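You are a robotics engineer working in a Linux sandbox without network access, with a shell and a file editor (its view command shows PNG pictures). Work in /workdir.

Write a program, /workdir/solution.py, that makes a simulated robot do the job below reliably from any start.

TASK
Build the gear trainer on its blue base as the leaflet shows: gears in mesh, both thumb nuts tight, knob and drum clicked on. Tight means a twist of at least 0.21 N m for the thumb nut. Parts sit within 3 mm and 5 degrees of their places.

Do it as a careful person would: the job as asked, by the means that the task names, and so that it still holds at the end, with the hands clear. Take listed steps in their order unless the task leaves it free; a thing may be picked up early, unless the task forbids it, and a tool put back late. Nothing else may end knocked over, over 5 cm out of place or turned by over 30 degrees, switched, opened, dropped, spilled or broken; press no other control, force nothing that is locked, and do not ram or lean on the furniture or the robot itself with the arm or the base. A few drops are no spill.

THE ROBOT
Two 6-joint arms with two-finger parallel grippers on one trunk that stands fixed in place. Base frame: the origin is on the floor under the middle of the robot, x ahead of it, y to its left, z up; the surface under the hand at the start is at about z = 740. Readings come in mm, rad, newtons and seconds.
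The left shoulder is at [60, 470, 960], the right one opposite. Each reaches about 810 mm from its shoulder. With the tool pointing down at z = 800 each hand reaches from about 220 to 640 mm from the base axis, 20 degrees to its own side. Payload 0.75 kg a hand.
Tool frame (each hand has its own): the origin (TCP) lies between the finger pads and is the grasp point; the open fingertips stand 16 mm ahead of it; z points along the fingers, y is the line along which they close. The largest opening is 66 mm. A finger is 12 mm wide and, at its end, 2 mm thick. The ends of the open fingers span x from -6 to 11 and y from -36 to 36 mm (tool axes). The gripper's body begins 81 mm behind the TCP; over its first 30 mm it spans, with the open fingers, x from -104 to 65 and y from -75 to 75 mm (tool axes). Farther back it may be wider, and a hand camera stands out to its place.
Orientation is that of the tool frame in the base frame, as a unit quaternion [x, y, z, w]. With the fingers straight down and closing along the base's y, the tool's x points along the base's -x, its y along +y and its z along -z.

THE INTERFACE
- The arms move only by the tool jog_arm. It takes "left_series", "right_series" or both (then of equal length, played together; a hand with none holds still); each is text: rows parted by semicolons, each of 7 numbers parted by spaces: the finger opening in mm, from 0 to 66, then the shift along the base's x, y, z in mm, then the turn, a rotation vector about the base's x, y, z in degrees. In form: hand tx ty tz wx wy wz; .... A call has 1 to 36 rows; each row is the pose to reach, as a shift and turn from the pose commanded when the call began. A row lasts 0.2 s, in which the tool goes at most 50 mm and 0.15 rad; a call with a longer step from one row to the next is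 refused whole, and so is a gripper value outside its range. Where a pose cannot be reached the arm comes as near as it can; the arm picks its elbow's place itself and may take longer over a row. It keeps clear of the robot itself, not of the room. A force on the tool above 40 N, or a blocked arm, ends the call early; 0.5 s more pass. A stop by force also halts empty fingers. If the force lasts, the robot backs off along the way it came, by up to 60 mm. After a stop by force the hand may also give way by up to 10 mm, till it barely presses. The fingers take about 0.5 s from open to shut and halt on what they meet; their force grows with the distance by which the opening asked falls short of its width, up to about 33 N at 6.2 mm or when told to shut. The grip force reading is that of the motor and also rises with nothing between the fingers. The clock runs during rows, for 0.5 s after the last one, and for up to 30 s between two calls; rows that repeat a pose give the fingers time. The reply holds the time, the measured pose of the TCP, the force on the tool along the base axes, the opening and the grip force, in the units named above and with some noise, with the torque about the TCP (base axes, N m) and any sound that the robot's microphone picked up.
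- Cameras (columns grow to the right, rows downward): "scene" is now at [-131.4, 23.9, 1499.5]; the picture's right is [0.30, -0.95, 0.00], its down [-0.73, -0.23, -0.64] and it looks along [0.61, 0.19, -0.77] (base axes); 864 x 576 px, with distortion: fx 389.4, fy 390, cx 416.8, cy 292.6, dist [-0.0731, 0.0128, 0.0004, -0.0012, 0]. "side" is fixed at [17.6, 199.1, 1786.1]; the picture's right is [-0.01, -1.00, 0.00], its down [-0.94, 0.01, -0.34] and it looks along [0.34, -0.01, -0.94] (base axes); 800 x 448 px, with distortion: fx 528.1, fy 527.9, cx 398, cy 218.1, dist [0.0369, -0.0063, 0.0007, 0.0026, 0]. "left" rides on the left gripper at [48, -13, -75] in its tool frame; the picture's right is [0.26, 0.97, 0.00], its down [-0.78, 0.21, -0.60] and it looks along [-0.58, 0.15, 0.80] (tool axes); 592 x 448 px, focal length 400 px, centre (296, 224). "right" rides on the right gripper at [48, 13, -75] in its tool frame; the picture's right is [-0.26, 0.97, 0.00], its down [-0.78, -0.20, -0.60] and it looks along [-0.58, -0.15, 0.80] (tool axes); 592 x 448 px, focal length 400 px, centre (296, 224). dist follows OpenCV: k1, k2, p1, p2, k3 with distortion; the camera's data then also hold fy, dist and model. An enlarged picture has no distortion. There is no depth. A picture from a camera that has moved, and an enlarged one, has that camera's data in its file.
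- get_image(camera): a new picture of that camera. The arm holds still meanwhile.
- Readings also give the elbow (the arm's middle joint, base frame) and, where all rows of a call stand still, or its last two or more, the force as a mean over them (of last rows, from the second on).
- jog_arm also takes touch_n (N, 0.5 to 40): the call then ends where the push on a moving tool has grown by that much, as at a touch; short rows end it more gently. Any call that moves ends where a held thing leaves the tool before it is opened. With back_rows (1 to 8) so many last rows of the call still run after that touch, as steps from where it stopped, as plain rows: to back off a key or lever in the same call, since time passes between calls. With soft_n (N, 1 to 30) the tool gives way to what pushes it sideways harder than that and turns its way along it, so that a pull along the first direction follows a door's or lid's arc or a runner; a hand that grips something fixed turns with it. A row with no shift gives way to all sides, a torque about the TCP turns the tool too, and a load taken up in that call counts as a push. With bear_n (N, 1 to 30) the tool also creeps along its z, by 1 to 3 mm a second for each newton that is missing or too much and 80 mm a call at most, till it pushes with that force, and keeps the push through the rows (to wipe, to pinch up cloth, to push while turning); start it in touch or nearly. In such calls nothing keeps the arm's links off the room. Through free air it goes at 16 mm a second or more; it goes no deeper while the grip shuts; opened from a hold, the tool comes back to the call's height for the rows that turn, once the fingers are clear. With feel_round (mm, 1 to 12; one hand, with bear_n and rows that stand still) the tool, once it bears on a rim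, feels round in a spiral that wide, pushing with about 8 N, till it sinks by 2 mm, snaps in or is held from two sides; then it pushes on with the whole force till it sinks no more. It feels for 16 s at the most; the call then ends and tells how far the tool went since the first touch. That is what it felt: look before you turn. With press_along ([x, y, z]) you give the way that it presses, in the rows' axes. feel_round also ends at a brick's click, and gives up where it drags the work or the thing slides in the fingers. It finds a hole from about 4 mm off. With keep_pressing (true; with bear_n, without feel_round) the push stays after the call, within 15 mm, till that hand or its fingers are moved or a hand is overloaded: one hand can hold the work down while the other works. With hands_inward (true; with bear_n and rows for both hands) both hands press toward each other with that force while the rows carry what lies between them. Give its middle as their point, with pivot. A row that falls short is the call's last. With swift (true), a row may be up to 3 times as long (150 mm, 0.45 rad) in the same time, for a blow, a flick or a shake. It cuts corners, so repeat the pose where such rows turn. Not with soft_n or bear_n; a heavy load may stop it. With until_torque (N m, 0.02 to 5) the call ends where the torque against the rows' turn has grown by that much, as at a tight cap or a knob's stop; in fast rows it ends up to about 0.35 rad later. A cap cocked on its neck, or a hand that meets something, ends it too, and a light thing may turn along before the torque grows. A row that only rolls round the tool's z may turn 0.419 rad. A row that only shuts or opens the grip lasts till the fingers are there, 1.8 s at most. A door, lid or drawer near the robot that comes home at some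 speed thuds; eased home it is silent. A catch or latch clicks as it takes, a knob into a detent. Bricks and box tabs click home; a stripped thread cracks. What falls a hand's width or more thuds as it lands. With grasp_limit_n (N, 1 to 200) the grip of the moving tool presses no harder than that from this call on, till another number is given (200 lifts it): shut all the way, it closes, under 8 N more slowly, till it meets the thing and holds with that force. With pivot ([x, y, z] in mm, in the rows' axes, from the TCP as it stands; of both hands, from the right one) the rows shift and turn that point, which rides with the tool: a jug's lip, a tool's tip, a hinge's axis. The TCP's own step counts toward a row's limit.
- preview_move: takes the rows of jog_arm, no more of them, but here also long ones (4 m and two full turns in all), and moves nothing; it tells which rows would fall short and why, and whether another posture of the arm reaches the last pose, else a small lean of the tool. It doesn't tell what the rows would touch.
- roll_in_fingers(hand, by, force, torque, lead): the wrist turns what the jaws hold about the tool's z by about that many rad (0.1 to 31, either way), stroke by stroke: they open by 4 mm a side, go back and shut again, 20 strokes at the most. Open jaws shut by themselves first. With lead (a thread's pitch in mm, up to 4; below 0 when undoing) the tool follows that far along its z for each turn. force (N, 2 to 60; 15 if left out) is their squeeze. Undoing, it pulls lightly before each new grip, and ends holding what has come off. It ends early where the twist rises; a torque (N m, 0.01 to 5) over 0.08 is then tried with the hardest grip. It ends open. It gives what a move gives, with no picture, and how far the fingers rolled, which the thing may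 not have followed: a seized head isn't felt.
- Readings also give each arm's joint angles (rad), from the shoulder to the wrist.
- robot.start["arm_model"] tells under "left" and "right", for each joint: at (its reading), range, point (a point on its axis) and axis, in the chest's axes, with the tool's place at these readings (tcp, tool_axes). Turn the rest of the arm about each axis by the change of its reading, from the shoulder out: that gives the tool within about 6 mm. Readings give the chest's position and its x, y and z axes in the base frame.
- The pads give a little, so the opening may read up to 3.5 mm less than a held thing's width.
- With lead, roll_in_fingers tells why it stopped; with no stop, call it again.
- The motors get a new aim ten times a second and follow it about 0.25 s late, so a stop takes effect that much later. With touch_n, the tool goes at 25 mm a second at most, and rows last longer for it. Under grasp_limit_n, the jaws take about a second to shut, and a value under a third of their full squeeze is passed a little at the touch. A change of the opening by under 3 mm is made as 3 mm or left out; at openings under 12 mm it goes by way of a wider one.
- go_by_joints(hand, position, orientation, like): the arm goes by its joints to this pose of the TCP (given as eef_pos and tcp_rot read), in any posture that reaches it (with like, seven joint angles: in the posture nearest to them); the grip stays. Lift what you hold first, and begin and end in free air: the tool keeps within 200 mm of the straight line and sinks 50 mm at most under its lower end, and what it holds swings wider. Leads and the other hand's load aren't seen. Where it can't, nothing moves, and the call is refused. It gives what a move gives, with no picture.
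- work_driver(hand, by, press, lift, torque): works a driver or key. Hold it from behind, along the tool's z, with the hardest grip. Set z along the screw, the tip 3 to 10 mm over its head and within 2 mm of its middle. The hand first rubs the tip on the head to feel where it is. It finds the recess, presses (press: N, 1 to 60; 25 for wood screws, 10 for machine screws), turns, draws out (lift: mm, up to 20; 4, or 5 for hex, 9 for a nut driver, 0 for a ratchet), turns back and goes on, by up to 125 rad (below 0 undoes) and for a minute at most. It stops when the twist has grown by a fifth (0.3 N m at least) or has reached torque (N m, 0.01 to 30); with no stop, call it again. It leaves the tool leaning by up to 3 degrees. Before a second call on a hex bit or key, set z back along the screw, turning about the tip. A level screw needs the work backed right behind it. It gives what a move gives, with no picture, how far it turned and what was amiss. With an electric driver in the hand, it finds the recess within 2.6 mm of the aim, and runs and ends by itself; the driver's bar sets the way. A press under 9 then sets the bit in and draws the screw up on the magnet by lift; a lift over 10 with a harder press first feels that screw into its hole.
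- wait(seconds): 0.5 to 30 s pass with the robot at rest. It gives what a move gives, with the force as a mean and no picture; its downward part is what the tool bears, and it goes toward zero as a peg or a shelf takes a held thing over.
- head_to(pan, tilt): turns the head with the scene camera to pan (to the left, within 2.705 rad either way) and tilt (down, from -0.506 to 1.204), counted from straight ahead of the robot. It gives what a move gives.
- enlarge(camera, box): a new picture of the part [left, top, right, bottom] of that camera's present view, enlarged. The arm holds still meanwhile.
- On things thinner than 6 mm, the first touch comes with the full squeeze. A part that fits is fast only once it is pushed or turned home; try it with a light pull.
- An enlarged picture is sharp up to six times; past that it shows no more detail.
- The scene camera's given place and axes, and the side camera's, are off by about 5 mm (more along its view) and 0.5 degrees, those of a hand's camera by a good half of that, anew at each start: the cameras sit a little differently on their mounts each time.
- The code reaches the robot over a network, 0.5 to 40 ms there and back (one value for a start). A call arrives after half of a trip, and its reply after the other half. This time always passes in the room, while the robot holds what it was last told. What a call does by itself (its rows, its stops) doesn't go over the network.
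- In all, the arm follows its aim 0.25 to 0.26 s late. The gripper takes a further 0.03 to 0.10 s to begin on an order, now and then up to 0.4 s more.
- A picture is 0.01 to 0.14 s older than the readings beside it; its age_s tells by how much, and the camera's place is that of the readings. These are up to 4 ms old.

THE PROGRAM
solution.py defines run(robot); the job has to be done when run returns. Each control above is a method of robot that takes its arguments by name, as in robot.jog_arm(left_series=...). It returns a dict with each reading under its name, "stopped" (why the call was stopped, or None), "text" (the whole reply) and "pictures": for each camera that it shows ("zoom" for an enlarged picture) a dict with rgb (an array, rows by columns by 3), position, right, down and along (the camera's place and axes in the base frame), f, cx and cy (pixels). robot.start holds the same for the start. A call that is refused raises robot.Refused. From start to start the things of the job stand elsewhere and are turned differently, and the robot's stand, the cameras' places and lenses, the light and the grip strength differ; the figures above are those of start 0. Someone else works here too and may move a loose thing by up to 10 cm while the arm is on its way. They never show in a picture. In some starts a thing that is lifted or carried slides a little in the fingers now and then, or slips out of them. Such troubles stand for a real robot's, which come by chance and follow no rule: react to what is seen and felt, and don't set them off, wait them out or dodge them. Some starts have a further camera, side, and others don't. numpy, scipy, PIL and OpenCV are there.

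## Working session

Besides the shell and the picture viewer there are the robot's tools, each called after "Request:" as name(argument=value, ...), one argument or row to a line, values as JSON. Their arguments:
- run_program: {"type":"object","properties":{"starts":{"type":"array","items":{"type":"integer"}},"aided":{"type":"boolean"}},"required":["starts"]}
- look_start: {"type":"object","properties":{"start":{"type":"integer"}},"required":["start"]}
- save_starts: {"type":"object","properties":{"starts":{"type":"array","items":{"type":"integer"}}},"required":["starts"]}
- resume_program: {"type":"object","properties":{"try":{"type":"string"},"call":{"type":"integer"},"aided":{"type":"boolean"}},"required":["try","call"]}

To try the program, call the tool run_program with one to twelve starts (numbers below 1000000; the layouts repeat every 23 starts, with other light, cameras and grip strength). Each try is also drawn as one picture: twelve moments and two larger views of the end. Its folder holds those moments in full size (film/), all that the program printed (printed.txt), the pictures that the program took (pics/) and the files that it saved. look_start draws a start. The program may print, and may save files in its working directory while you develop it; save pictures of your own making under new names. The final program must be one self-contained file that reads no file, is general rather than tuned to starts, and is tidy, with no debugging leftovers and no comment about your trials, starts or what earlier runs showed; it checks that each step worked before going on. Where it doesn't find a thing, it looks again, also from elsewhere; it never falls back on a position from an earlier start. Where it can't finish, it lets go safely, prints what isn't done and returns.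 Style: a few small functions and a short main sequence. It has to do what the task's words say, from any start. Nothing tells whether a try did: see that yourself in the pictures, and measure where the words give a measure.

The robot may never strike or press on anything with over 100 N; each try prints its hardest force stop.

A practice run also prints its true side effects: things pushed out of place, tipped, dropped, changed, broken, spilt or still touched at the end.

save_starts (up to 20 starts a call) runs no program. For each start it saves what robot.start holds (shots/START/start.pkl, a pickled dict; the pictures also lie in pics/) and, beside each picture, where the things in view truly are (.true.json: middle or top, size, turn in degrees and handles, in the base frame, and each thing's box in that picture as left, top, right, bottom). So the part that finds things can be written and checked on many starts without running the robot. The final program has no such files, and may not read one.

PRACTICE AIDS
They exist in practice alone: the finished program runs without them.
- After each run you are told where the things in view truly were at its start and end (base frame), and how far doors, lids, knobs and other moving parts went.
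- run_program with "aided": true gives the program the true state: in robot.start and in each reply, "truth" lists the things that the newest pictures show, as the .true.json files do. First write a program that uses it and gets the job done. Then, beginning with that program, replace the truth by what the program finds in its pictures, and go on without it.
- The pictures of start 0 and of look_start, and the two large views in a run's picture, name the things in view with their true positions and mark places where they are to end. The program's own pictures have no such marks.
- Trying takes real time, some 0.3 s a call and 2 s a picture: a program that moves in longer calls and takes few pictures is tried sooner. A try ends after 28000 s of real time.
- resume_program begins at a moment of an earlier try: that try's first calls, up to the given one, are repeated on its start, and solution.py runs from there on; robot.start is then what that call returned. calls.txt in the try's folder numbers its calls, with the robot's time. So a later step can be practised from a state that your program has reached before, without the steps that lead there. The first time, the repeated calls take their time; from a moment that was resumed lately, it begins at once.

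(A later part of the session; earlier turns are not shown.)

```bash
cd /workdir && cat src/d_bench.py
```

```text
# ---------------------------------------------------------------- the bench

SURE, LIKELY = 0.55, 0.35                       # scores of matches
WORKTOP = np.array([(-250, -520), (330, 440)])  # the trainer's part of the table, from its bolted base


class Failed(Exception):
    """A step didn't work."""


def top_at(things, points):
    """The height of the highest thing over each of the points, or of the table."""
    heights = np.full(points.shape[:-1], TABLE)
    for thing in things:
        back = inv(thing.frame)
        for planes in thing.shape.solids:
            enters, leaves = pierce(planes, apply(back, points * (1, 1, 0) + 2000 * Z), -back[:3, 2])
            heights = np.where(enters < leaves, np.maximum(heights, 2000 - enters), heights)
    return heights


def lying(shape, tilt, heading, place):
    """A thing at rest on a level surface, with its heart over the given place on that surface."""
    frame = spin(Z, heading) @ spin(X, tilt)
    x, y, _ = apply(frame, shape.heart)
    return Thing(shape, shift(*place - np.array([x, y, apply(frame, shape.corners)[:, 2].min()])) @ frame, True)


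def on_ray(view, thing, pixel):
    """The thing shifted level, so that its heart shows at the pixel."""
    return replace(thing, frame=shift(*view.at_height(pixel, thing.heart[2]) - thing.heart) @ thing.frame)


def settle(view, match, blockers, floor=None):
    """Makes a rough match exact: finds a gear's teeth, then fits the pose near to how it lies."""
    height = match.thing.heart[2] if floor is None else floor
    thing = on_ray(view, replace(match.thing, frame=shift(0, 0, height - match.thing.heart[2]) @ match.thing.frame),
                   view.pixels(match.thing.heart))
    level = thing.tilt < 1 or thing.tilt > 179
    doubt = spread([6, 6, 1, 1, 1, 8] if level else [6, 6, 3, 8, 8, 10])
    if thing.shape in GEARS:
        thing = fit([view], thing, doubt, blockers, reaches=(6, 4)).thing if not level else thing
        thing = best(slide(view, turned, 2.5, blockers) for turned in lookalikes(thing)).thing
        return fit([view], thing, doubt, blockers)
    return best(fit([view], guess, doubt, blockers) for guess in lookalikes(thing))


def overlaps(thing, others):
    """Whether a thing would stand inside one of the others."""
    points = apply(thing.frame, (thing.shape.spots[:, 0] + thing.shape.heart) / 2)
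    return any(norm(thing.heart - other.heart) < 15 or any(
        (np.c_[apply(inv(other.frame), points), np.ones(len(points))] @ planes.T < -1).all(1).any()
        for planes in other.shape.solids) for other in others)


def disc(width):
    return cv2.getStructuringElement(cv2.MORPH_ELLIPSE, [int(width) | 1] * 2)


def outlines(mask):
    return cv2.findContours(mask, cv2.RETR_EXTERNAL, cv2.CHAIN_APPROX_NONE)[0]


def blobs(view, colour, known=()):
    """The middle, long axis and length (pixels) of each patch of a colour that isn't on a known thing."""
    scale = view.scale(view.at_height(view.size / 2, TABLE))
    mask = (view.colour(colour) > 0.4).astype(np.uint8)
    for thing in known:
        for piece in thing.shape.pieces:
            hull = cv2.convexHull(np.clip(view.pixels(apply(thing.frame, piece)), -9999, 9999).astype(np.int32))
            cv2.polylines(cv2.fillConvexPoly(mask, hull, 0), [hull], True, 0, int(2 * scale) + 1)
    mask = cv2.morphologyEx(cv2.morphologyEx(mask, cv2.MORPH_OPEN, disc(2.5 * scale)), cv2.MORPH_CLOSE, disc(3 * scale))
    mask = cv2.drawContours(mask, outlines(mask), -1, 1, -1)
    for outline in outlines(cv2.morphologyEx(mask, cv2.MORPH_OPEN, disc((13 if colour == "grey" else 7) * scale))):
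        middle, sides, degrees = cv2.minAreaRect(outline)
        degrees += 90 * (sides[1] > sides[0])
        yield np.array(middle), np.array([np.cos(rad(degrees)), np.sin(rad(degrees))]), max(sides)


def recognise(view, shape, blob, floor, blockers, may_lean):
    """How well, and in which pose, a shape that rests at the floor's height explains a patch of colour."""
    pixel, axis, length = blob
    ends = view.at_height([pixel, pixel + axis], floor)
    across = np.degrees(np.arctan2(*(ends[1] - ends[0])[1::-1])) + 90
    length, size = length / view.scale(ends[0]), np.ptp(shape.spots[:, 0], axis=0).max()
    span = 35 if shape is BRIDGE else max(12, (length - size) / 2)
    found = Match(None, 0.0)
    leans = [tilt for tilt in range(18, 180, 18) if may_lean and abs(np.subtract(shape.tilts, tilt)).min() > 8]
    for tilt in (*shape.tilts, *leans * (shape is not BRIDGE)) if 0.45 * size < length < size + 75 else ():
        headings = (across + np.arange(-6, 7, 2) if shape is BRIDGE else range(0, 360, 15) if tilt % 180
                    else range(0, 18, 6) if shape.period else [0])
        guesses = [on_ray(view, lying(shape, tilt, heading, floor * Z), pixel) for heading in headings]
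        rough = ranked(slide(view, guess, span, blockers) for guess in guesses)
        match = best(with_colour(view, settle(view, match, blockers, guesses[0].heart[2]), blockers)
                     for match in rough[:2])
        trust = (0.9 if tilt and shape not in GEARS else 1) * (0.9 if tilt in leans else 1)
        found = best([found, replace(match, score=match.score * trust)])
        if found.score > 0.6 and tilt:
            break
    return found


class Bench:
    """What is known about the things on the table."""

    def __init__(self, robot, arms):
        self.robot, self.arms, self.things = robot, arms, []
        self.ghosts = []            # things that a close look didn't bear out
        self.correction = np.eye(4)
        self.whole = self.table_colour = self.base = self.rack = None

    def find_fixtures(self):
        """Finds the base, turning the head if need be, and then the rack and the leaflet beside it."""
        for pan in (0.0, 0.5, -0.5, None):
            self.whole = self.robot.get_image(camera="scene")["pictures"]["scene"]
            self.table_colour = np.percentile(self.whole["rgb"][200:330, 330:530], 65, axis=(0, 1))
            if self.find_base():
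                break
            if pan is None:
                raise Failed("the blue base isn't to be seen")
            self.robot.head_to(pan=pan, tilt=0.85)
        self.rack = self.find_fixture(RACK, (46, 285), (60, 60, 20), 40)
        self.find_fixture(LEAFLET, (215, 30), (150, 330, 300), 110)

    def zoom(self, middle, half):
        """An enlarged scene picture that holds a box standing on the table."""
        corners = np.array(list(product((-1, 1), (-1, 1), (0, 1)))) * half + (*middle[:2], TABLE)
        view = View(self.whole, self.correction @ camera_frame(self.whole))
        flat = (view.pixels(corners) - view.centre) / view.f
        bend = self.whole.get("dist", [0])[0] * np.minimum((flat ** 2).sum(1, keepdims=True), 1.5)
        pixels = np.clip(flat * (1 + bend) * view.f + view.centre, 0, view.size).astype(int)
        picture = self.robot.enlarge(camera="scene", box=[*pixels.min(0).tolist(), *pixels.max(0).tolist()])
        picture = picture["pictures"]["zoom"]
        return View(picture, self.correction @ camera_frame(picture), self.table_colour)

    def bare_table(self, view):
        """The colour of the table round the base."""
        points = apply(self.base.frame, [(x, y, 0) for x in range(-120, 121, 15) for y in range(-180, 181, 15)])
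        points = points[view.inside(view.pixels(points)) & ~hidden(view.eye, points, self.things, 8)]
        return np.median(sample(view.rgb, view.pixels(points)[None])[0], axis=0) + 6

    def find_base(self):
        """Finds the base, and corrects the scene camera's pose by the base's size and levelness."""
        whole = View(self.whole, camera_frame(self.whole), self.table_colour)
        places = [whole.at_height(pixel, TABLE + PLATE) for pixel, _, length in blobs(whole, "blue") if length > 50]
        for place in sorted(places, key=lambda place: norm(place - (450, 0, TABLE)))[:4]:
            view = self.zoom(place, (70, 170, 90))
            rough = best(slide(view, lying(BASE, 0, heading, place - PLATE * Z), 25) for heading in range(-30, 31, 2))
            match = fit([view], rough.thing, spread([20, 20, 20, 0.5, 0.5, 5]), reaches=(8, 5, 3, 2, 1.5, 1.2))
            if match.score > 0.4:
                seen = match.thing.frame
                foot = view.at_height(view.pixels(seen[:3, 3]), TABLE)
                level = pose(turn_between(seen[:3, 2], Z) @ seen[:3, :3], foot)
                self.correction = level @ inv(seen)
                self.base, view.frame = Thing(BASE, level), self.correction @ view.frame
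                self.things.append(self.base)
                self.table_colour = self.bare_table(view)
                break
        return self.base

    def find_fixture(self, shape, near, half, span):
        place = apply(self.base.frame, (*near, 0))
        view = self.zoom(place + (half[0] - 60) * X, np.add(half, (40, 40, 0)))
        guesses = [Thing(shape, self.base.frame @ shift(*near, 0) @ spin(Z, heading)) for heading in range(-12, 13, 2)]
        rough = best(slide(view, guess, span, [self.base]) for guess in guesses)
        match = settle(view, rough, [self.base], guesses[0].heart[2])
        self.things.append(match.thing)
        return match.thing

    def recentre(self):
        """Takes out the level shift that the arms have found between the scene camera's frame and the robot's."""
        offset = np.mean([arm.errors[6:9] for arm in self.arms], axis=0) * (1, 1, 0)
        self.correction = shift(*-offset) @ self.correction
        for thing in self.things:
            thing.frame = shift(*-offset) @ thing.frame
        for arm in self.arms:
            arm.errors[6:9] -= offset

    def on_worktop(self, points, margin):
        flat = apply(inv(self.base.frame), points)[..., :2]
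        return ((flat > WORKTOP[0] + margin) & (flat < WORKTOP[1] - margin)).all(-1)

    def besides(self, thing):
        return [other for other in self.things if other is not thing]

    def loose(self, shape=None):
        return [thing for thing in self.things if thing.loose and shape in (None, thing.shape)]

    def fixed(self):
        return [thing for thing in self.things if not thing.loose]

    def missing(self, shape):
        return shape.count - sum(thing.shape is shape for thing in self.things)

    def survey(self):
        """Looks for the missing parts in the scene camera's pictures."""
        y = self.base.frame[1, 3]
        self.search([self.zoom((x, y + aside), (140, 165, 70)) for x in (340, 610) for aside in (-310, 0, 310)])

    def search(self, views, blockers=(), bars=(SURE, LIKELY)):
        """Adds the missing parts that the views show, the clearest first."""
        for least, colour in product(bars, ("brass", "red", "green", "black", "grey")):
            known = [thing for thing in self.things if not thing.shape.deck or (thing.shape, colour) == (RACK, "grey")]
            wanted = any(shape.colour == colour and self.missing(shape) for shape in PARTS)
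            patches = [(view, blob) for view in views if wanted for blob in blobs(view, colour, [*known, *blockers])]
            matches = []
            for view, blob in sorted(patches, key=lambda patch: abs(patch[1][0] / patch[0].size - 0.5).max()):
                matches += self.explain(view, blob, colour, [*self.things, *blockers], least < SURE)
                self.accept(matches, SURE)
            self.accept(matches, least)

    def explain(self, view, blob, colour, blockers, may_lean):
        """The matches of the missing parts with a patch of colour."""
        place = view.at_height(blob[0], TABLE)
        covers = [thing for thing in self.things if hidden(view.eye, place[None], [thing], 1)[0]]
        if not self.on_worktop(place, -50) or any(thing.shape.colour == colour for thing in covers):
            return []
        decks = [thing for thing in covers if thing.shape.deck]
        floors = [TABLE] + [TABLE + thing.shape.deck for thing in decks]
        matches = [(recognise(view, shape, blob, floor, blockers, may_lean), floor) for floor in floors
                   for shape in PARTS if shape.colour == colour and self.missing(shape)]
        return [match for match, floor in matches if match.thing and top_at(decks, match.thing.heart) > floor - 1
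                and self.on_worktop(match.thing.heart, -30 if match.thing.shape in GEARS else 2)]

    def accept(self, matches, least):
        for match in ranked(matches):
            if (match.score > least and self.missing(match.thing.shape)
                    and not overlaps(match.thing, self.things + self.ghosts * int(least < SURE))):
                self.things.append(match.thing)
                match.thing.score = match.score  #dev
```

```bash
cd /workdir && cat src/e_arm.py
```

```text
# ---------------------------------------------------------------- an arm

UPPER_ARM, FOREARM, HAND, KINK = 305.85, 300.0, 199.75, 0.19595
DOWN = pose(np.diag([-1.0, 1.0, -1.0]))
WIDE = 66.0
TIP = np.array([3.4, 0, 16.2])                                  # the middle of the fingertips, in the tool frame
STIFFNESS = np.array([43, 265, 227, 10.4, 37, 10.4]) * 1000     # of the joints, in N mm to the radian
END_STOPS = np.array([3, 1.212, 3.05, 3, 2.15, 3])              # joint angles that are never commanded past
LOWEST = np.array([-2.9, -1.7, 0.2 + KINK, -2, 0.2, -2.85])     # the joint angles that it works between
HIGHEST = np.array([2.9, 1.205, 3, 2, 2.1, 2.85])
FIXED = spread([0.05, 0.05, 0.05, 0.02, 0.02, 0.02])
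ASKEW = spread([8, 8, 10, 10, 10, 10])
WANDER = spread([0.5, 0.5, 0.5, 0.15, 0.15, 0.15])              # what joint offsets don't explain of the tool's pose
PLAY = block_diag(np.diag(rad([0.4, 0.4, 0.4, 1.5, 1.5, 1.5]) ** 2), 4 * np.eye(3), WANDER)    # in a strange posture


def shoulder(hand):
    return np.array([60.0, -470.0 * SIDE[hand], 960.0])


def outward(hand, place):
    """The frame at a place whose x points level away from the shoulder."""
    return shift(*place) @ spin(Z, np.degrees(np.arctan2(*(place - shoulder(hand))[1::-1])))


def forward(hand, joints, about=None):
    """The tool's pose at the joint angles, and the shift and turn that each joint gives to a point."""
    roll, frame, points, axes = SIDE[hand] * Z, pose(place=shoulder(hand)), [], []
    links = zip((roll, Y, Y, roll, Y, roll), joints + (0, KINK, -KINK, 0, 0, 0), (0, UPPER_ARM, FOREARM, 0, 0, HAND))
    for axis, turned, length in links:
        points.append(frame[:3, 3])
        axes.append(frame[:3, :3] @ axis)
        frame = frame @ pose(turn(axis * turned)) @ shift(0, 0, length)
    about = frame[:3, 3] if about is None else about
    return frame, np.c_[np.cross(axes, about - np.array(points)), axes].T


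def inverse(hand, tools):
    """The joint angles for tool poses. The elbow comes out nearly straight where they are out of reach."""
    x, y, z = (tools[..., :3, 3] - HAND * tools[..., :3, 2] - shoulder(hand)).T
    cos = np.clip((x * x + y * y + z * z - UPPER_ARM ** 2 - FOREARM ** 2) / (2 * UPPER_ARM * FOREARM), -1, 0.995)
    swing, bend = np.arctan2(y, x), np.arccos(cos)
    dip = np.arctan2(np.hypot(x, y), z) - np.arctan2(FOREARM * np.sin(bend), UPPER_ARM + FOREARM * cos)
    forearm = Rotation.from_euler("ZY", np.stack([swing, dip + bend], -1)).as_matrix()
    wrist = (forearm.swapaxes(-1, -2) @ tools[..., :3, :3]).T
    joints = [swing, dip - KINK, bend + KINK, np.arctan2(wrist[2, 1], wrist[2, 0]),
              np.arccos(np.clip(wrist[2, 2], -1, 1)), np.arctan2(wrist[1, 2], -wrist[0, 2])]
    return np.stack(joints, -1) * np.array([SIDE[hand], 1, 1, SIDE[hand], 1, SIDE[hand]])


def aim_for(hand, joints, heading, force=(0, 0, 0)):
    """The pose to command so that the joints arrive, in spite of their sag and friction, and push with a force."""
    tool, slopes = forward(hand, joints)
    levers = forward(hand, joints, apply(tool, -110 * Z))[1][2] / 1000
    sag = levers * (0, 45, 30, 170, -50, 0)
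    friction = np.array([1.8, max(-35 * levers[1] - 3, 9), 5.1, 1, 2.3, 0.5])
    aim = joints + (sag + friction * heading) / 1000 + force @ slopes[:3] / STIFFNESS
    return forward(hand, np.minimum(aim, END_STOPS))[0]


def finger_sections(gap):
    """The cross sections of both fingers at the tip, the knuckle and the root."""
    sections = [(-1.6, 8.4, 0, 1.85, 16.2), (-18.2, 18.2, 4.5, 23.1, -32.5), (-25, 25, 5, 25, -62)]
    finger = np.array([[(x0, y0, z), (x1, y0, z), (x1, y1, z), (x0, y1, z)] for x0, x1, y0, y1, z in sections])
    return [(finger + gap / 2 * Y) * (1, side, 1) for side in (-1, 1)]


def fingers_shape(gap):
    shape = Shape("fingers")
    for tip, knuckle, root in finger_sections(gap):
        inward = -np.sign(tip[2, 1]) * Y
        shape.line(tip[0], knuckle[0], inward, inward, 1.5).line(tip[0], tip[1], inward, inward, 0.8)
        shape.line(tip[2], knuckle[2], X, X, 1.5).line(tip[1], tip[2], X, X, 0.5).solid(np.r_[tip, knuckle, root])
    return shape


def between(start, end, shares):
    step = step_between(start, end, start[:3, 3])
    return [nudged(start, step * share, start[:3, 3]) for share in shares]


def eased(count):
    return np.sin(np.arange(1, count + 1) / count * np.pi / 2) ** 2


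class Arm:
    """Moves one arm in the bench's frame. Its camera keeps a Kalman estimate of the readings' errors."""

    def __init__(self, robot, hand):
        self.robot, self.hand, side = robot, hand, SIDE[hand]
        self.errors = np.zeros(15)          # joint offsets, shift of the bench, and what is left at the tool
        self.doubt = block_diag(np.diag(rad([0.8, 0.8, 0.8, 2.5, 2.5, 2.5]) ** 2), 144 * np.eye(3), WANDER)
        axes = [[-0.256 * side, -0.776, -0.576], [0.967, -0.206 * side, -0.153 * side], [0, -0.596, 0.803]]
        self.mount = pose(Rotation.from_matrix(axes).as_matrix(), (48, 13 * side, -74.5))
        self.opening, self.load = WIDE, None            # a held thing's frame is given in the tool frame
        self.snaps, self.misses = [], []                # where the tool was at each snap, and each pick that failed
        self.joints = None
        self.read(robot.start)
        self.aim = self.heading = self.unsure = None
        self.reset_aim()

    def reset_aim(self):
        """Takes the commanded pose to be the one that holds the arm where it is."""
        self.heading, self.unsure = np.zeros(6), 100.0
        self.aim = aim_for(self.hand, self.joints, self.heading)

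    def read(self, reply):
        self.reply = reply
        place, quaternion = self.reading("eef_pos"), self.reading("tcp_rot")
        joints = inverse(self.hand, pose(Rotation.from_quat(quaternion).as_matrix(), place))
        kept = 1.0 if self.joints is None else np.exp(-norm(joints - self.joints) / 0.25)
        fading = np.r_[np.ones(9), np.full(6, min(kept, 0.97))]
        self.joints, self.errors = joints, self.errors * fading
        self.doubt = self.doubt * np.outer(fading, fading)
        self.doubt[9:, 9:] += (1 - fading[-1] ** 2) * WANDER
        if any("snap" in line for line in reply.get("text", "").splitlines() if line.startswith("heard")):
            self.snaps.append(self.tool[:3, 3])

    def reading(self, name):
        return np.array(self.reply[f"{self.hand}_{name}"])

    @property
    def tool(self):
        tool = shift(*self.errors[6:9]) @ forward(self.hand, self.joints + self.errors[:6])[0]
        return nudged(tool, self.errors[9:], tool[:3, 3])

    @property
    def gap(self):
        return float(self.reading("finger_gap"))

    @property
    def held(self):
        return replace(self.load, frame=self.tool @ self.load.frame)

    def joints_for(self, tools):
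        tools = np.array(tools)
        tools[..., :3, :3] = turn(-self.errors[12:]) @ tools[..., :3, :3]
        tools[..., :3, 3] -= self.errors[6:9] + self.errors[9:12]
        return inverse(self.hand, tools) - self.errors[:6]

    def jog(self, aims, **options):
        """Plays commanded poses as rows. Tells whether they ran to their end."""
        for first in range(0, len(aims), 22):
            batch = aims[first:first + 22]
            steps = [step_between(self.aim, aim, self.aim[:3, 3]) for aim in batch]
            rows = "; ".join(" ".join(f"{v:.3f}" for v in (self.opening, *s[:3], *np.degrees(s[3:]))) for s in steps)
            self.read(self.robot.jog_arm(**{f"{self.hand}_series": rows}, **options))
            self.aim = batch[-1]
            halted = self.reply["stopped"] or "out of reach" in self.reply["text"]
            if halted:
                self.reset_aim()
            if self.load and self.gap < 5:
                name, self.load = self.load.shape.name, None
                raise Failed(f"the {name} slipped out of the fingers")
            if halted:
                return False
        return True

    def follow(self, tools, force=None, **options):
        """Runs through poses. Without a force the way is free, so a miss is put down to the aim."""
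        aims, first = [self.aim], self.joints
        last = first
        for joints in self.joints_for(tools):
            moves = abs(joints - last) > (0.0006, 0.001, 0.002, 0.002, 0.002, 0.002)
            self.heading, last = np.where(moves, np.sign(joints - last), self.heading), np.where(moves, joints, last)
            aim = aim_for(self.hand, joints, self.heading, np.zeros(3) if force is None else force)
            step = step_between(aims[-1], aim, aims[-1][:3, 3])
            count = int(max(norm(step[:3]) / 48, norm(step[3:]) / 0.14)) + 1
            aims += between(aims[-1], aim, np.arange(1, count + 1) / count)
        heading = self.heading  #dev
        done = self.jog(aims[1:] + aims[-1:], **options)
        miss = step_between(tools[-1], self.tool, tools[-1][:3, 3])
        note("move", self.hand, "free" if force is None else force, "miss", miss * (1, 1, 1, 57.3, 57.3, 57.3), "q", (joints - self.joints) * 1000, "hd", heading.astype(int), "F", self.reading("contact_force"), "gap", self.reading("finger_gap"), self.reply["stopped"] or "", level=2)  #dev
        record(self.hand, first, joints, inverse(self.hand, aim), self.joints, heading, force is None, self.reading('contact_force'), self.reading('ft_torque'), self.load and self.load.shape.name, len(aims), miss, self.unsure)  #dev
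        if done and force is None and (joints < END_STOPS).all() and joints[2] > LOWEST[2] - 0.05:
            self.unsure += 0.2 + (norm(joints - first) / 0.3) ** 2
            self.unsure /= 1 + self.unsure
            self.aim = nudged(self.aim, self.unsure * miss, self.aim[:3, 3])
        return done

    def move(self, target, pace=20.0, force=None, **options):
        """Goes straight to a pose, by pace mm to a row."""
        step = step_between(self.tool, target, self.tool[:3, 3])
        count = int(max(norm(step[:3]) / pace, norm(step[3:]) / 0.07)) + 2
        return self.follow(between(self.tool, target, eased(count)), force, **options)

    def set_fingers(self, opening, **options):
        self.opening = min(opening, WIDE)
        self.jog([self.aim] * 3, **options)

    def view(self):
        picture = self.robot.get_image(camera=self.hand)["pictures"][self.hand]
        return View(picture, self.tool @ self.mount)

    def blockers(self):
        fingers = Thing(fingers_shape(self.gap), self.tool)
        return [fingers, self.held] if self.load else [fingers]

    def find_mount(self, views):
        """Finds how the camera sits on the hand, by the outline of the open fingers."""
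        fingers = Thing(fingers_shape(self.gap), np.eye(4))
        fingers.shape.solids = []
        for view in views:
            view.frame = self.mount
        guesses = [replace(fingers, frame=shift(*self.mount[:3, 2] * farther)) for farther in range(-12, 13, 3)]
        doubt = spread([4, 4, 4, 0.3, 0.3, 0.3])
        match = best(fit(views, slide(view, guess, 10).thing, doubt, prior=fingers, reaches=(8, 5, 3, 2, 1.2))
                     for view, guess in product(views, guesses))
        note("mount", self.hand, match.score, match.thing.frame[:3, 3])  #dev
        self.mount = inv(match.thing.frame) @ self.mount

    def slopes(self, point):
        """How a point that rides with the tool shifts and turns with each of the errors."""
        lever = np.eye(6)
        lever[:3, 3:] = np.cross(np.eye(3), point - self.tool[:3, 3]).T
        joints = forward(self.hand, self.joints + self.errors[:6], point - self.errors[6:9])[1]
        return np.c_[joints, np.eye(6, 3), lever]

    def locate(self, view, thing, doubt, others, span=0.0):
        """Finds a thing in this hand's view, allowing for the doubt about its pose and about the tool's."""
        view.frame, slopes = self.tool @ self.mount, self.slopes(thing.heart)
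        own = slopes @ self.doubt @ slopes.T
        blockers = self.blockers() + [other for other in others if other is not thing]
        span = max(span, 2.5 * np.sqrt(np.trace((own + doubt)[:3, :3])))
        guesses = scattered(view, thing, own + doubt if doubt is ASKEW else own)
        rough = ranked(slide(view, guess, span, blockers) for guess in guesses)
        starts = [(start, (10, 6, 4, 2, 1.5, 1.2)[0 if span > 8 else 2:]) for start in rough[:5]]
        match = best(fit([view], start.thing, own + doubt, blockers, thing, reaches)
                     for start, reaches in [*starts, (rough[0], (2.5, 1.5, 1.2))])
        note("sight", self.hand, thing.shape.name, "span", span, "rough", rough[0].score, "score", match.score, "n", match.count, "tilt", match.thing.tilt, "off", step_between(thing.frame, match.thing.frame, thing.heart) * (1, 1, 1, 57.3, 57.3, 57.3), picture=(view, [match.thing], blockers))  #dev
        return match

    def learn(self, view, thing, doubt, match):
        """Corrects the tool's pose by where a thing was found. Gives the thing as it is then seen."""
        tool, slopes = self.tool, self.slopes(thing.heart)
        expected = slopes @ self.doubt @ slopes.T + doubt
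        gain = self.doubt @ slopes.T @ inv(expected)
        self.errors = self.errors + gain @ step_between(match.thing.frame, thing.frame, thing.heart)
        self.doubt = self.doubt - gain @ (expected - match.doubt) @ gain.T
        view.frame = self.tool @ self.mount
        return replace(thing, frame=self.tool @ inv(tool) @ match.thing.frame)

    def sight(self, view, thing, doubt, others, least=0.28):
        """Finds a thing and corrects the tool's pose by it. The match lacks a thing if it's poor."""
        match = self.locate(view, thing, doubt, others)
        return replace(match, thing=self.learn(view, thing, doubt, match) if match.score > least else None)

    def take_bearing(self, view, things):
        """Corrects the tool's pose by the base, and by the fitted bridge if little of the base shows."""
        for mark in (thing for thing in things if thing.shape in (BASE, BRIDGE) and not thing.loose):
            doubt = FIXED if mark.shape is BASE else 60 * FIXED
            match = self.sight(view, mark, doubt, things)
            if match.count > 90:
                if match.score < 0.5:       # the arm may be much farther off than thought
                    self.doubt = self.doubt + PLAY
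                    if not self.sight(view, mark, doubt, things, max(match.score, 0.25) + 0.2).thing:
                        self.doubt = self.doubt - PLAY
                return

    def find_part(self, view, guesses, doubt, others, span):
        """Finds a part near one of its guessed poses, also if it's upside down or askew. Gives it as seen, or None."""
        blockers, found = others + self.blockers(), []
        guess = likeliest(view, guesses, max(0.6 * span, 3), blockers, 1.1)
        ways, twins = [guess, flipped(guess)], [other for other in others if other.shape is guess.shape]
        for leeway, way in product((doubt, ASKEW), ways[:1 + (180 in guess.shape.tilts)]):
            least = 0.45 if guess.shape is BRIDGE else 0.3 if way is guess else 0.5
            if leeway is ASKEW:
                plain = max((match.score for match, _, used in found if used is doubt), default=0)
                if plain > 0.45 * (view.scale(guess.heart) > 3):        # only a close look tells a slight lean
                    break
                least = max(plain + 0.2, 0.55)
            match = self.locate(view, way, leeway, others, span)
            glare = way is guess and leeway is doubt and match.score > SURE
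            if (match.score > least and nearest([guess, *twins], match.thing.heart) is guess
                    and has_its_colour(view, match.thing, blockers, glare)
                    and all(match.thing.strays(earlier.thing, 10) for earlier, *_ in found)):
                found.append((match, way, leeway))
        if found:
            match, way, leeway = max(found, key=lambda entry: entry[0].evidence + 12 * (entry[1] is guess))
            return self.learn(view, way, leeway, match)

    def sight_load(self, view, others):
        """Checks how the held thing sits in the fingers, and finds it again if it has slid. Tells if it was seen."""
        held, blockers, tip = self.held, self.blockers()[:1] + others, apply(self.tool, TIP)
        snug = spread([0.15, 0.1, 0.15, 0.25, 0.3, 3], self.tool)
        match = fit([view], held, snug, blockers)
        first = match.score  #dev
        if match.score < 0.5 and held.shape in GEARS:
            held = likeliest(view, lookalikes(held), 3, blockers, 1.1)
            match = best([match, fit([view], held, snug, blockers)])
        for degrees in (0, -8, 8, -16, 16, -24, 24)[:1 if match.score > 0.5 else None]:
            guess = replace(held, frame=nudged(held.frame, np.r_[0, 0, 0, self.tool[:3, 1] * rad(degrees)], tip))
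            slid = fit([view], slide(view, guess, 10, blockers).thing, spread([3, 0.4, 3, 1.5, 5, 4], self.tool),
                       blockers, guess, (8, 5, 3, 2, 1.5, 1.2))
            tipped = angle(held.frame[:3, 2], slid.thing.frame[:3, 2])
            match = best([match, replace(slid, score=slid.score - 0.1 - tipped / 350)])
        note("load", self.hand, held.shape.name, "first", first, "score", match.score, "off (tool)", np.kron(np.eye(2), self.tool[:3, :3].T) @ step_between(held.frame, match.thing.frame, held.heart) * (1, 1, 1, 57.3, 57.3, 57.3), picture=(view, [match.thing], blockers))  #dev
        if match.score > 0.2:
            self.load = replace(held, frame=inv(self.tool) @ match.thing.frame)
        return match.score > 0.2
```

```bash
cd /workdir && cat src/f_plan.py
```

```text
# ---------------------------------------------------------------- planning

HAND_BOXES = (((-25, -75, -115), (25, 75, -81)),        # the fingers' rail, in the tool frame
              ((-38, -50, -125), (38, 50, -81)),        # the body
              ((31, -30, -92), (65, 30, -58)),          # the camera
              ((-104, -25, -150), (-38, 25, -90)),      # the motor
              ((-35, -35, -230), (35, 35, -125)))       # the wrist


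def surface(corners, gap):
    """Points all over a four-sided patch."""
    a, b, c, d = np.asarray(corners, float)
    u, v = (np.linspace(0, 1, int(length / gap) + 2) for length in (max(norm(b - a), norm(c - d)), norm(d - a)))
    u, v = (grid.reshape(-1, 1) for grid in np.meshgrid(u, v))
    return (a * (1 - u) + b * u) * (1 - v) + (d * (1 - u) + c * u) * v


@cache
def hand_points(gap):
    """Points on the fingertips, and points on the rest of the hand."""
    tips, rest = [], []
    for tip, knuckle, root in finger_sections(gap):
        middle = (tip + knuckle) / 2
        lengths = ((tips, tip, middle, 4), (rest, middle, knuckle, 10), (rest, knuckle, root, 12))
        for points, one, other, pitch in lengths:
            points += [surface([one[k - 1], one[k], other[k], other[k - 1]], pitch) for k in range(4)]
    for low, high in HAND_BOXES:
        grid = np.stack(np.meshgrid(*map(np.linspace, low, high, np.subtract(high, low) // 16 + 2)), -1).reshape(-1, 3)
        rest.append(grid[((grid == low) | (grid == high)).any(1)])
    return [np.unique(np.concatenate(points).round(1), axis=0).astype(np.float32) for points in (tips, rest)]


class Relief:
    """The heights of all that stands on the bench, widened a little and widened much."""
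    CORNER, SIZE = np.array([50, -850]), np.array([950, 1700])

    def __init__(self, things):
        heights = np.full(self.SIZE, TABLE, np.float32)
        for thing in things:
            cells = self.cells(apply(thing.frame, thing.shape.corners))
            patch = tuple(slice(low, high + 1) for low, high in zip(cells.min(0), cells.max(0)))
            points = np.dstack([*np.mgrid[patch] + self.CORNER[:, None, None], heights[patch]])
            heights[patch] = np.maximum(heights[patch], top_at([thing], points))
        self.maps = [cv2.dilate(heights, disc(width)) for width in (7, 17)]

    def cells(self, points):
        return np.clip((points[..., :2] - self.CORNER + 0.5).astype(np.int32), 0, self.SIZE - 1)

    def over(self, frames, points, wide=True, level=False):
        """For each frame, by how much the points that ride with it (or the table under them) are above everything."""
        result = []
        for batch in np.array_split(np.float32(frames), len(frames) // 1000 + 1):
            placed = np.float32(points) @ batch[:, :3, :3].swapaxes(1, 2) + batch[:, None, :3, 3]
            cells, heights = self.cells(placed), TABLE if level else placed[..., 2]
            at_deck = (placed[..., 0] < DECK_EDGE + 5 * wide) & (level or heights > DECK_UNDERSIDE)
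            result.append((heights - np.where(at_deck, DECK_TOP, self.maps[wide][cells[..., 0], cells[..., 1]])).min(1))
        return np.concatenate(result)

    def room(self, tools, gap):
        tips, rest = hand_points(round(gap))
        return np.minimum(self.over(tools, tips, False), self.over(tools, rest) - 3)


def strain(arm, tools, leeway=0.0):
    """How awkward each pose is for the arm, or infinity where it can't work in it."""
    joints = arm.joints_for(tools)
    _, q2, q3, q4, q5, q6 = joints.T
    bend, lean = q3 - KINK, np.arccos(np.clip(-tools[:, 2, 2], -1, 1))
    able = ((joints > LOWEST - leeway) & (joints < HIGHEST + leeway)).all(1)
    stretch = 30 * ramp(bend, 0.45, 0.2) + 2 * ramp(bend, 0.9, 0.4) ** 2 + 14 * ramp(q2, 1.1, 1.205) ** 2
    wrist = 0.3 * q4 ** 2 + 0.1 * q6 ** 2 + 3 * ramp(q5, 0.6, 0.2) + 2 * ramp(abs(q6), 2.4, 2.85)
    attitude = (lean / 0.6) ** 2 + 2 * ramp(-tools[:, 2, 0], 0.25, 0.8)
    return np.where(able, stretch + wrist + attitude, np.inf)


def rate(arm, tools, relief, gap):
    """The cost of working at each pose with the fingers that far open."""
    cost = np.full(len(tools), np.inf)
    able = (abs(tools[:, 2, 1]) < 0.88) & (tools[:, 2, 2] < -0.36)
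    if not able.any():
        return cost
    cost[able] = strain(arm, tools[able]) + (tools[able, 2, 1] / 0.22) ** 2
    for miss in arm.misses:
        cost += 6 * (norm((tools - miss)[:, :3, 3], axis=1) < 15) * (tools[:, :3, 0] @ miss[:3, 0] > 0.8)
    able = np.isfinite(cost)
    cost[able] += np.where(relief.room(tools[able], gap) > 0.3, 0, np.inf)
    return cost


@dataclass(eq=False)
class Grip:
    tool: np.ndarray        # in the part's frame
    width: float
    cost: float
    final: bool             # whether the part can be fitted in this grip


@cache
def grips(shape):
    """The ways to pinch a part, but for turns about its axis."""
    result, length = [], shape.corners[:, 2].max()
    for y, z, full_reach, width in shape.holds:
        foot = shape in GEARS and z < 16
        pitches = (range(-50, 51, 10) if shape is BRIDGE else range(110, 251, 10) if foot
                   else range(-100, 101, 5) if shape in GEARS else range(-180, 180, 5))
        for pitch, roll in product(pitches, (0, -7, 7) if shape is BRIDGE else [0]):
            sin, cos = np.sin(rad(pitch)), np.cos(rad(pitch))
            reach = full_reach if cos > 0 else min(full_reach, length - z - 1.5)
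            aside, deeper = 3.5 * np.clip(2.3 * sin * cos, -1, 1), 4 * sin ** 4
            lower = reach - (5 - abs(aside)) * abs(sin) - deeper * abs(cos) - 0.2 * abs(roll)
            tool = (shift(0, y, z - lower * np.clip(2.5 * cos, -1, 1)) @ spin(Z, 90) @ spin(X, roll) @ spin(Y, pitch)
                    @ DOWN @ shift(*aside * X + deeper * Z - TIP))
            result.append(Grip(tool, width, (y / 20) ** 2 + abs(roll) / 3 + 6 * foot, abs(y) < 50 and not foot))
    end_to_end = [] if shape is BRIDGE or shape in GEARS else [(-5, length / 2, length)]
    return result + [Grip(shift(0, 0, z) @ spin(X, side) @ shift(*-radius * Z - TIP), width, 10, False)
                     for (radius, z, width), side in product(shape.rims + end_to_end, (90, -90))]


def alike(shape, frame, fine=True):
    """The frames that differ from a part's by a turn that doesn't matter to the fingers."""
    turns = (0, 180) if shape is BRIDGE else range(0, 360, 5 if fine else 30)
    if shape is not BRIDGE and abs(frame[2, 2]) < 0.98:
        frame = frame @ spin(Z, np.degrees(np.arctan2(-frame[2, 0], frame[2, 1])))
        turns = np.add.outer((0, 180), range(-70, 71, 5) if fine else [0]).ravel()
    return np.array([frame @ spin(Z, degrees) for degrees in turns])


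def rate_grips(choices, shape, frames, relief, slack):
    """The cost of each choice of arm and grip for each frame of a part, and its tool pose for the first frame."""
    turned = [alike(shape, frame, len(frames) == 1) for frame in frames]
    starts, first, turned = np.cumsum([0, *map(len, turned[:-1])]), turned[0], np.concatenate(turned)
    costs = np.array([rate(arm, turned @ grip.tool, relief, min(grip.width + slack, WIDE)) + grip.cost / 2
                      for arm, grip in choices])
    tools = [first[cost[:len(first)].argmin()] @ grip.tool for cost, (_, grip) in zip(costs, choices)]
    return np.minimum.reduceat(costs, starts, axis=1).T, tools


def table_places(bench, shape, tilts, relief):
    """Frames in which a part can be put down on the table, and how risky each is."""
    places = apply(bench.base.frame, list(product(range(-195, 140, 45), range(-405, 370, 45), [0]))) * (1, 1, 0)
    ways = [lying(shape, tilt, heading, TABLE * Z).frame for tilt in tilts
            for heading in (range(0, 180, 30) if shape is BRIDGE else range(0, 360, 45) if tilt % 180 else [0])]
    frames = np.array([shift(*place) @ way for way in ways for place in places])
    frames = frames[[bench.on_worktop(apply(frame, shape.corners), 35).all() for frame in frames]]
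    frames = frames[relief.over(frames, shape.points * 1.2 - 0.2 * shape.heart, level=True) >= 0]
    upright, overhanging = frames[:, 2, 2] > 0.99, frames[:, 2, 2] < -0.34
    return frames, 3.0 * ~upright + 8 * (upright | overhanging) * (shape in GEARS)


def resting_places(bench, shape, relief):
    """Frames in which a part can wait for a new grip, and how risky each is. A gear can also stand in the rack."""
    frames, risks = table_places(bench, shape, shape.steady_tilts, relief)
    if shape in GEARS:
        holes = np.array([bench.rack.frame @ shift(x, y, 6) for x, y in RACK_HOLES])
        holes = holes[relief.over(holes, shape.points[shape.points[:, 2] > 17]) > 0]
        frames, risks = np.r_[frames, holes], np.r_[risks, np.zeros(len(holes))]
    return frames, risks


def pick_costs(arms, thing, things):
    """For each choice of arm and grip: the cost of picking a thing up, the tool's pose and the fingers' slack."""
    choices = list(product(arms, grips(thing.shape)))
    relief = Relief([other for other in things if other is not thing or thing.shape not in GEARS])
    (wide, wide_tools), (narrow, narrow_tools) = (rate_grips(choices, thing.shape, [thing.frame], relief, slack)
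                                                  for slack in (18, 9))
    return np.minimum(wide, narrow + 3)[0], [(one, 18) if roomy else (other, 9) for one, other, roomy
                                             in zip(wide_tools, narrow_tools, (wide <= narrow + 3)[0])]


@dataclass
class Leg:
    """One pick, and where the part then goes."""
    thing: Thing
    arm: Arm
    grip: Grip
    tool: np.ndarray
    slack: float
    target: np.ndarray
    cost: float
    last: bool


def plan(bench, thing, goal, later=None):
    """The first leg of the cheapest way to bring a part to its goal, with up to three changes of grip.

    If later lists what will be built before the part's turn, it's only brought to where it can wait.
    """
    shape = thing.shape
    choices = list(product(bench.arms, grips(shape)))
    picks, approaches = pick_costs(bench.arms, thing, bench.things)
    relief = Relief(bench.besides(thing) + (later or []))
    fits = 1.5 * rate_grips(choices, shape, [goal], relief, 6)[0] + [0 if grip.final else np.inf for _, grip in choices]
    onward, targets = fits + (0 if later is None else np.inf), goal[None]
    if np.isfinite(picks.min()) and (picks + onward).min() > 14:
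        frames, risks = resting_places(bench, shape, relief)
        stops = rate_grips(choices, shape, frames, relief, 22)[0]
        after = (stops + fits).min(1) + risks + 10
        for _ in range(2):
            after = np.minimum(after, (stops + (stops + after[:, None]).min(0)).min(1) + risks + 10)
        onward, targets = np.r_[onward, stops + after[:, None]], np.r_[targets, frames]
    total = picks + onward
    target, choice = np.unravel_index(total.argmin(), total.shape)
    return Leg(thing, *choices[choice], *approaches[choice], targets[target], total.min(), target == 0)


def pick_cost(bench, thing, things):
    return pick_costs(bench.arms, thing, things)[0].min()


def in_the_way(bench, thing):
    """A loose neighbour that keeps the hands from a thing, or None."""
    near = sorted(bench.loose(), key=lambda other: norm(other.heart - thing.heart))[1:]
    for count in range(min(len(near), 4) + 1):
        if np.isfinite(pick_cost(bench, thing, [other for other in bench.things if other not in near[:count]])):
            return near[count - 1] if count else None


def shut_in_by(bench, part):
    """The loose things of other kinds that the hands could hardly get at once a part is fitted."""
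    for thing in bench.loose():
        if thing.shape is not part.shape and norm(thing.heart - part.heart) < 320:
            after = pick_cost(bench, thing, [thing, part, *bench.fixed()])
            if after > 9 and after > pick_cost(bench, thing, [thing, *bench.fixed()]) + 3:
                yield thing


def is_shut_in(bench, thing):
    """Whether only fitted parts keep the hands from a loose thing."""
    return np.isinf(pick_cost(bench, thing, [thing, *bench.fixed()])) and np.isfinite(
        pick_cost(bench, thing, [thing, *(other for other in bench.things if other.shape not in PARTS)]))
```

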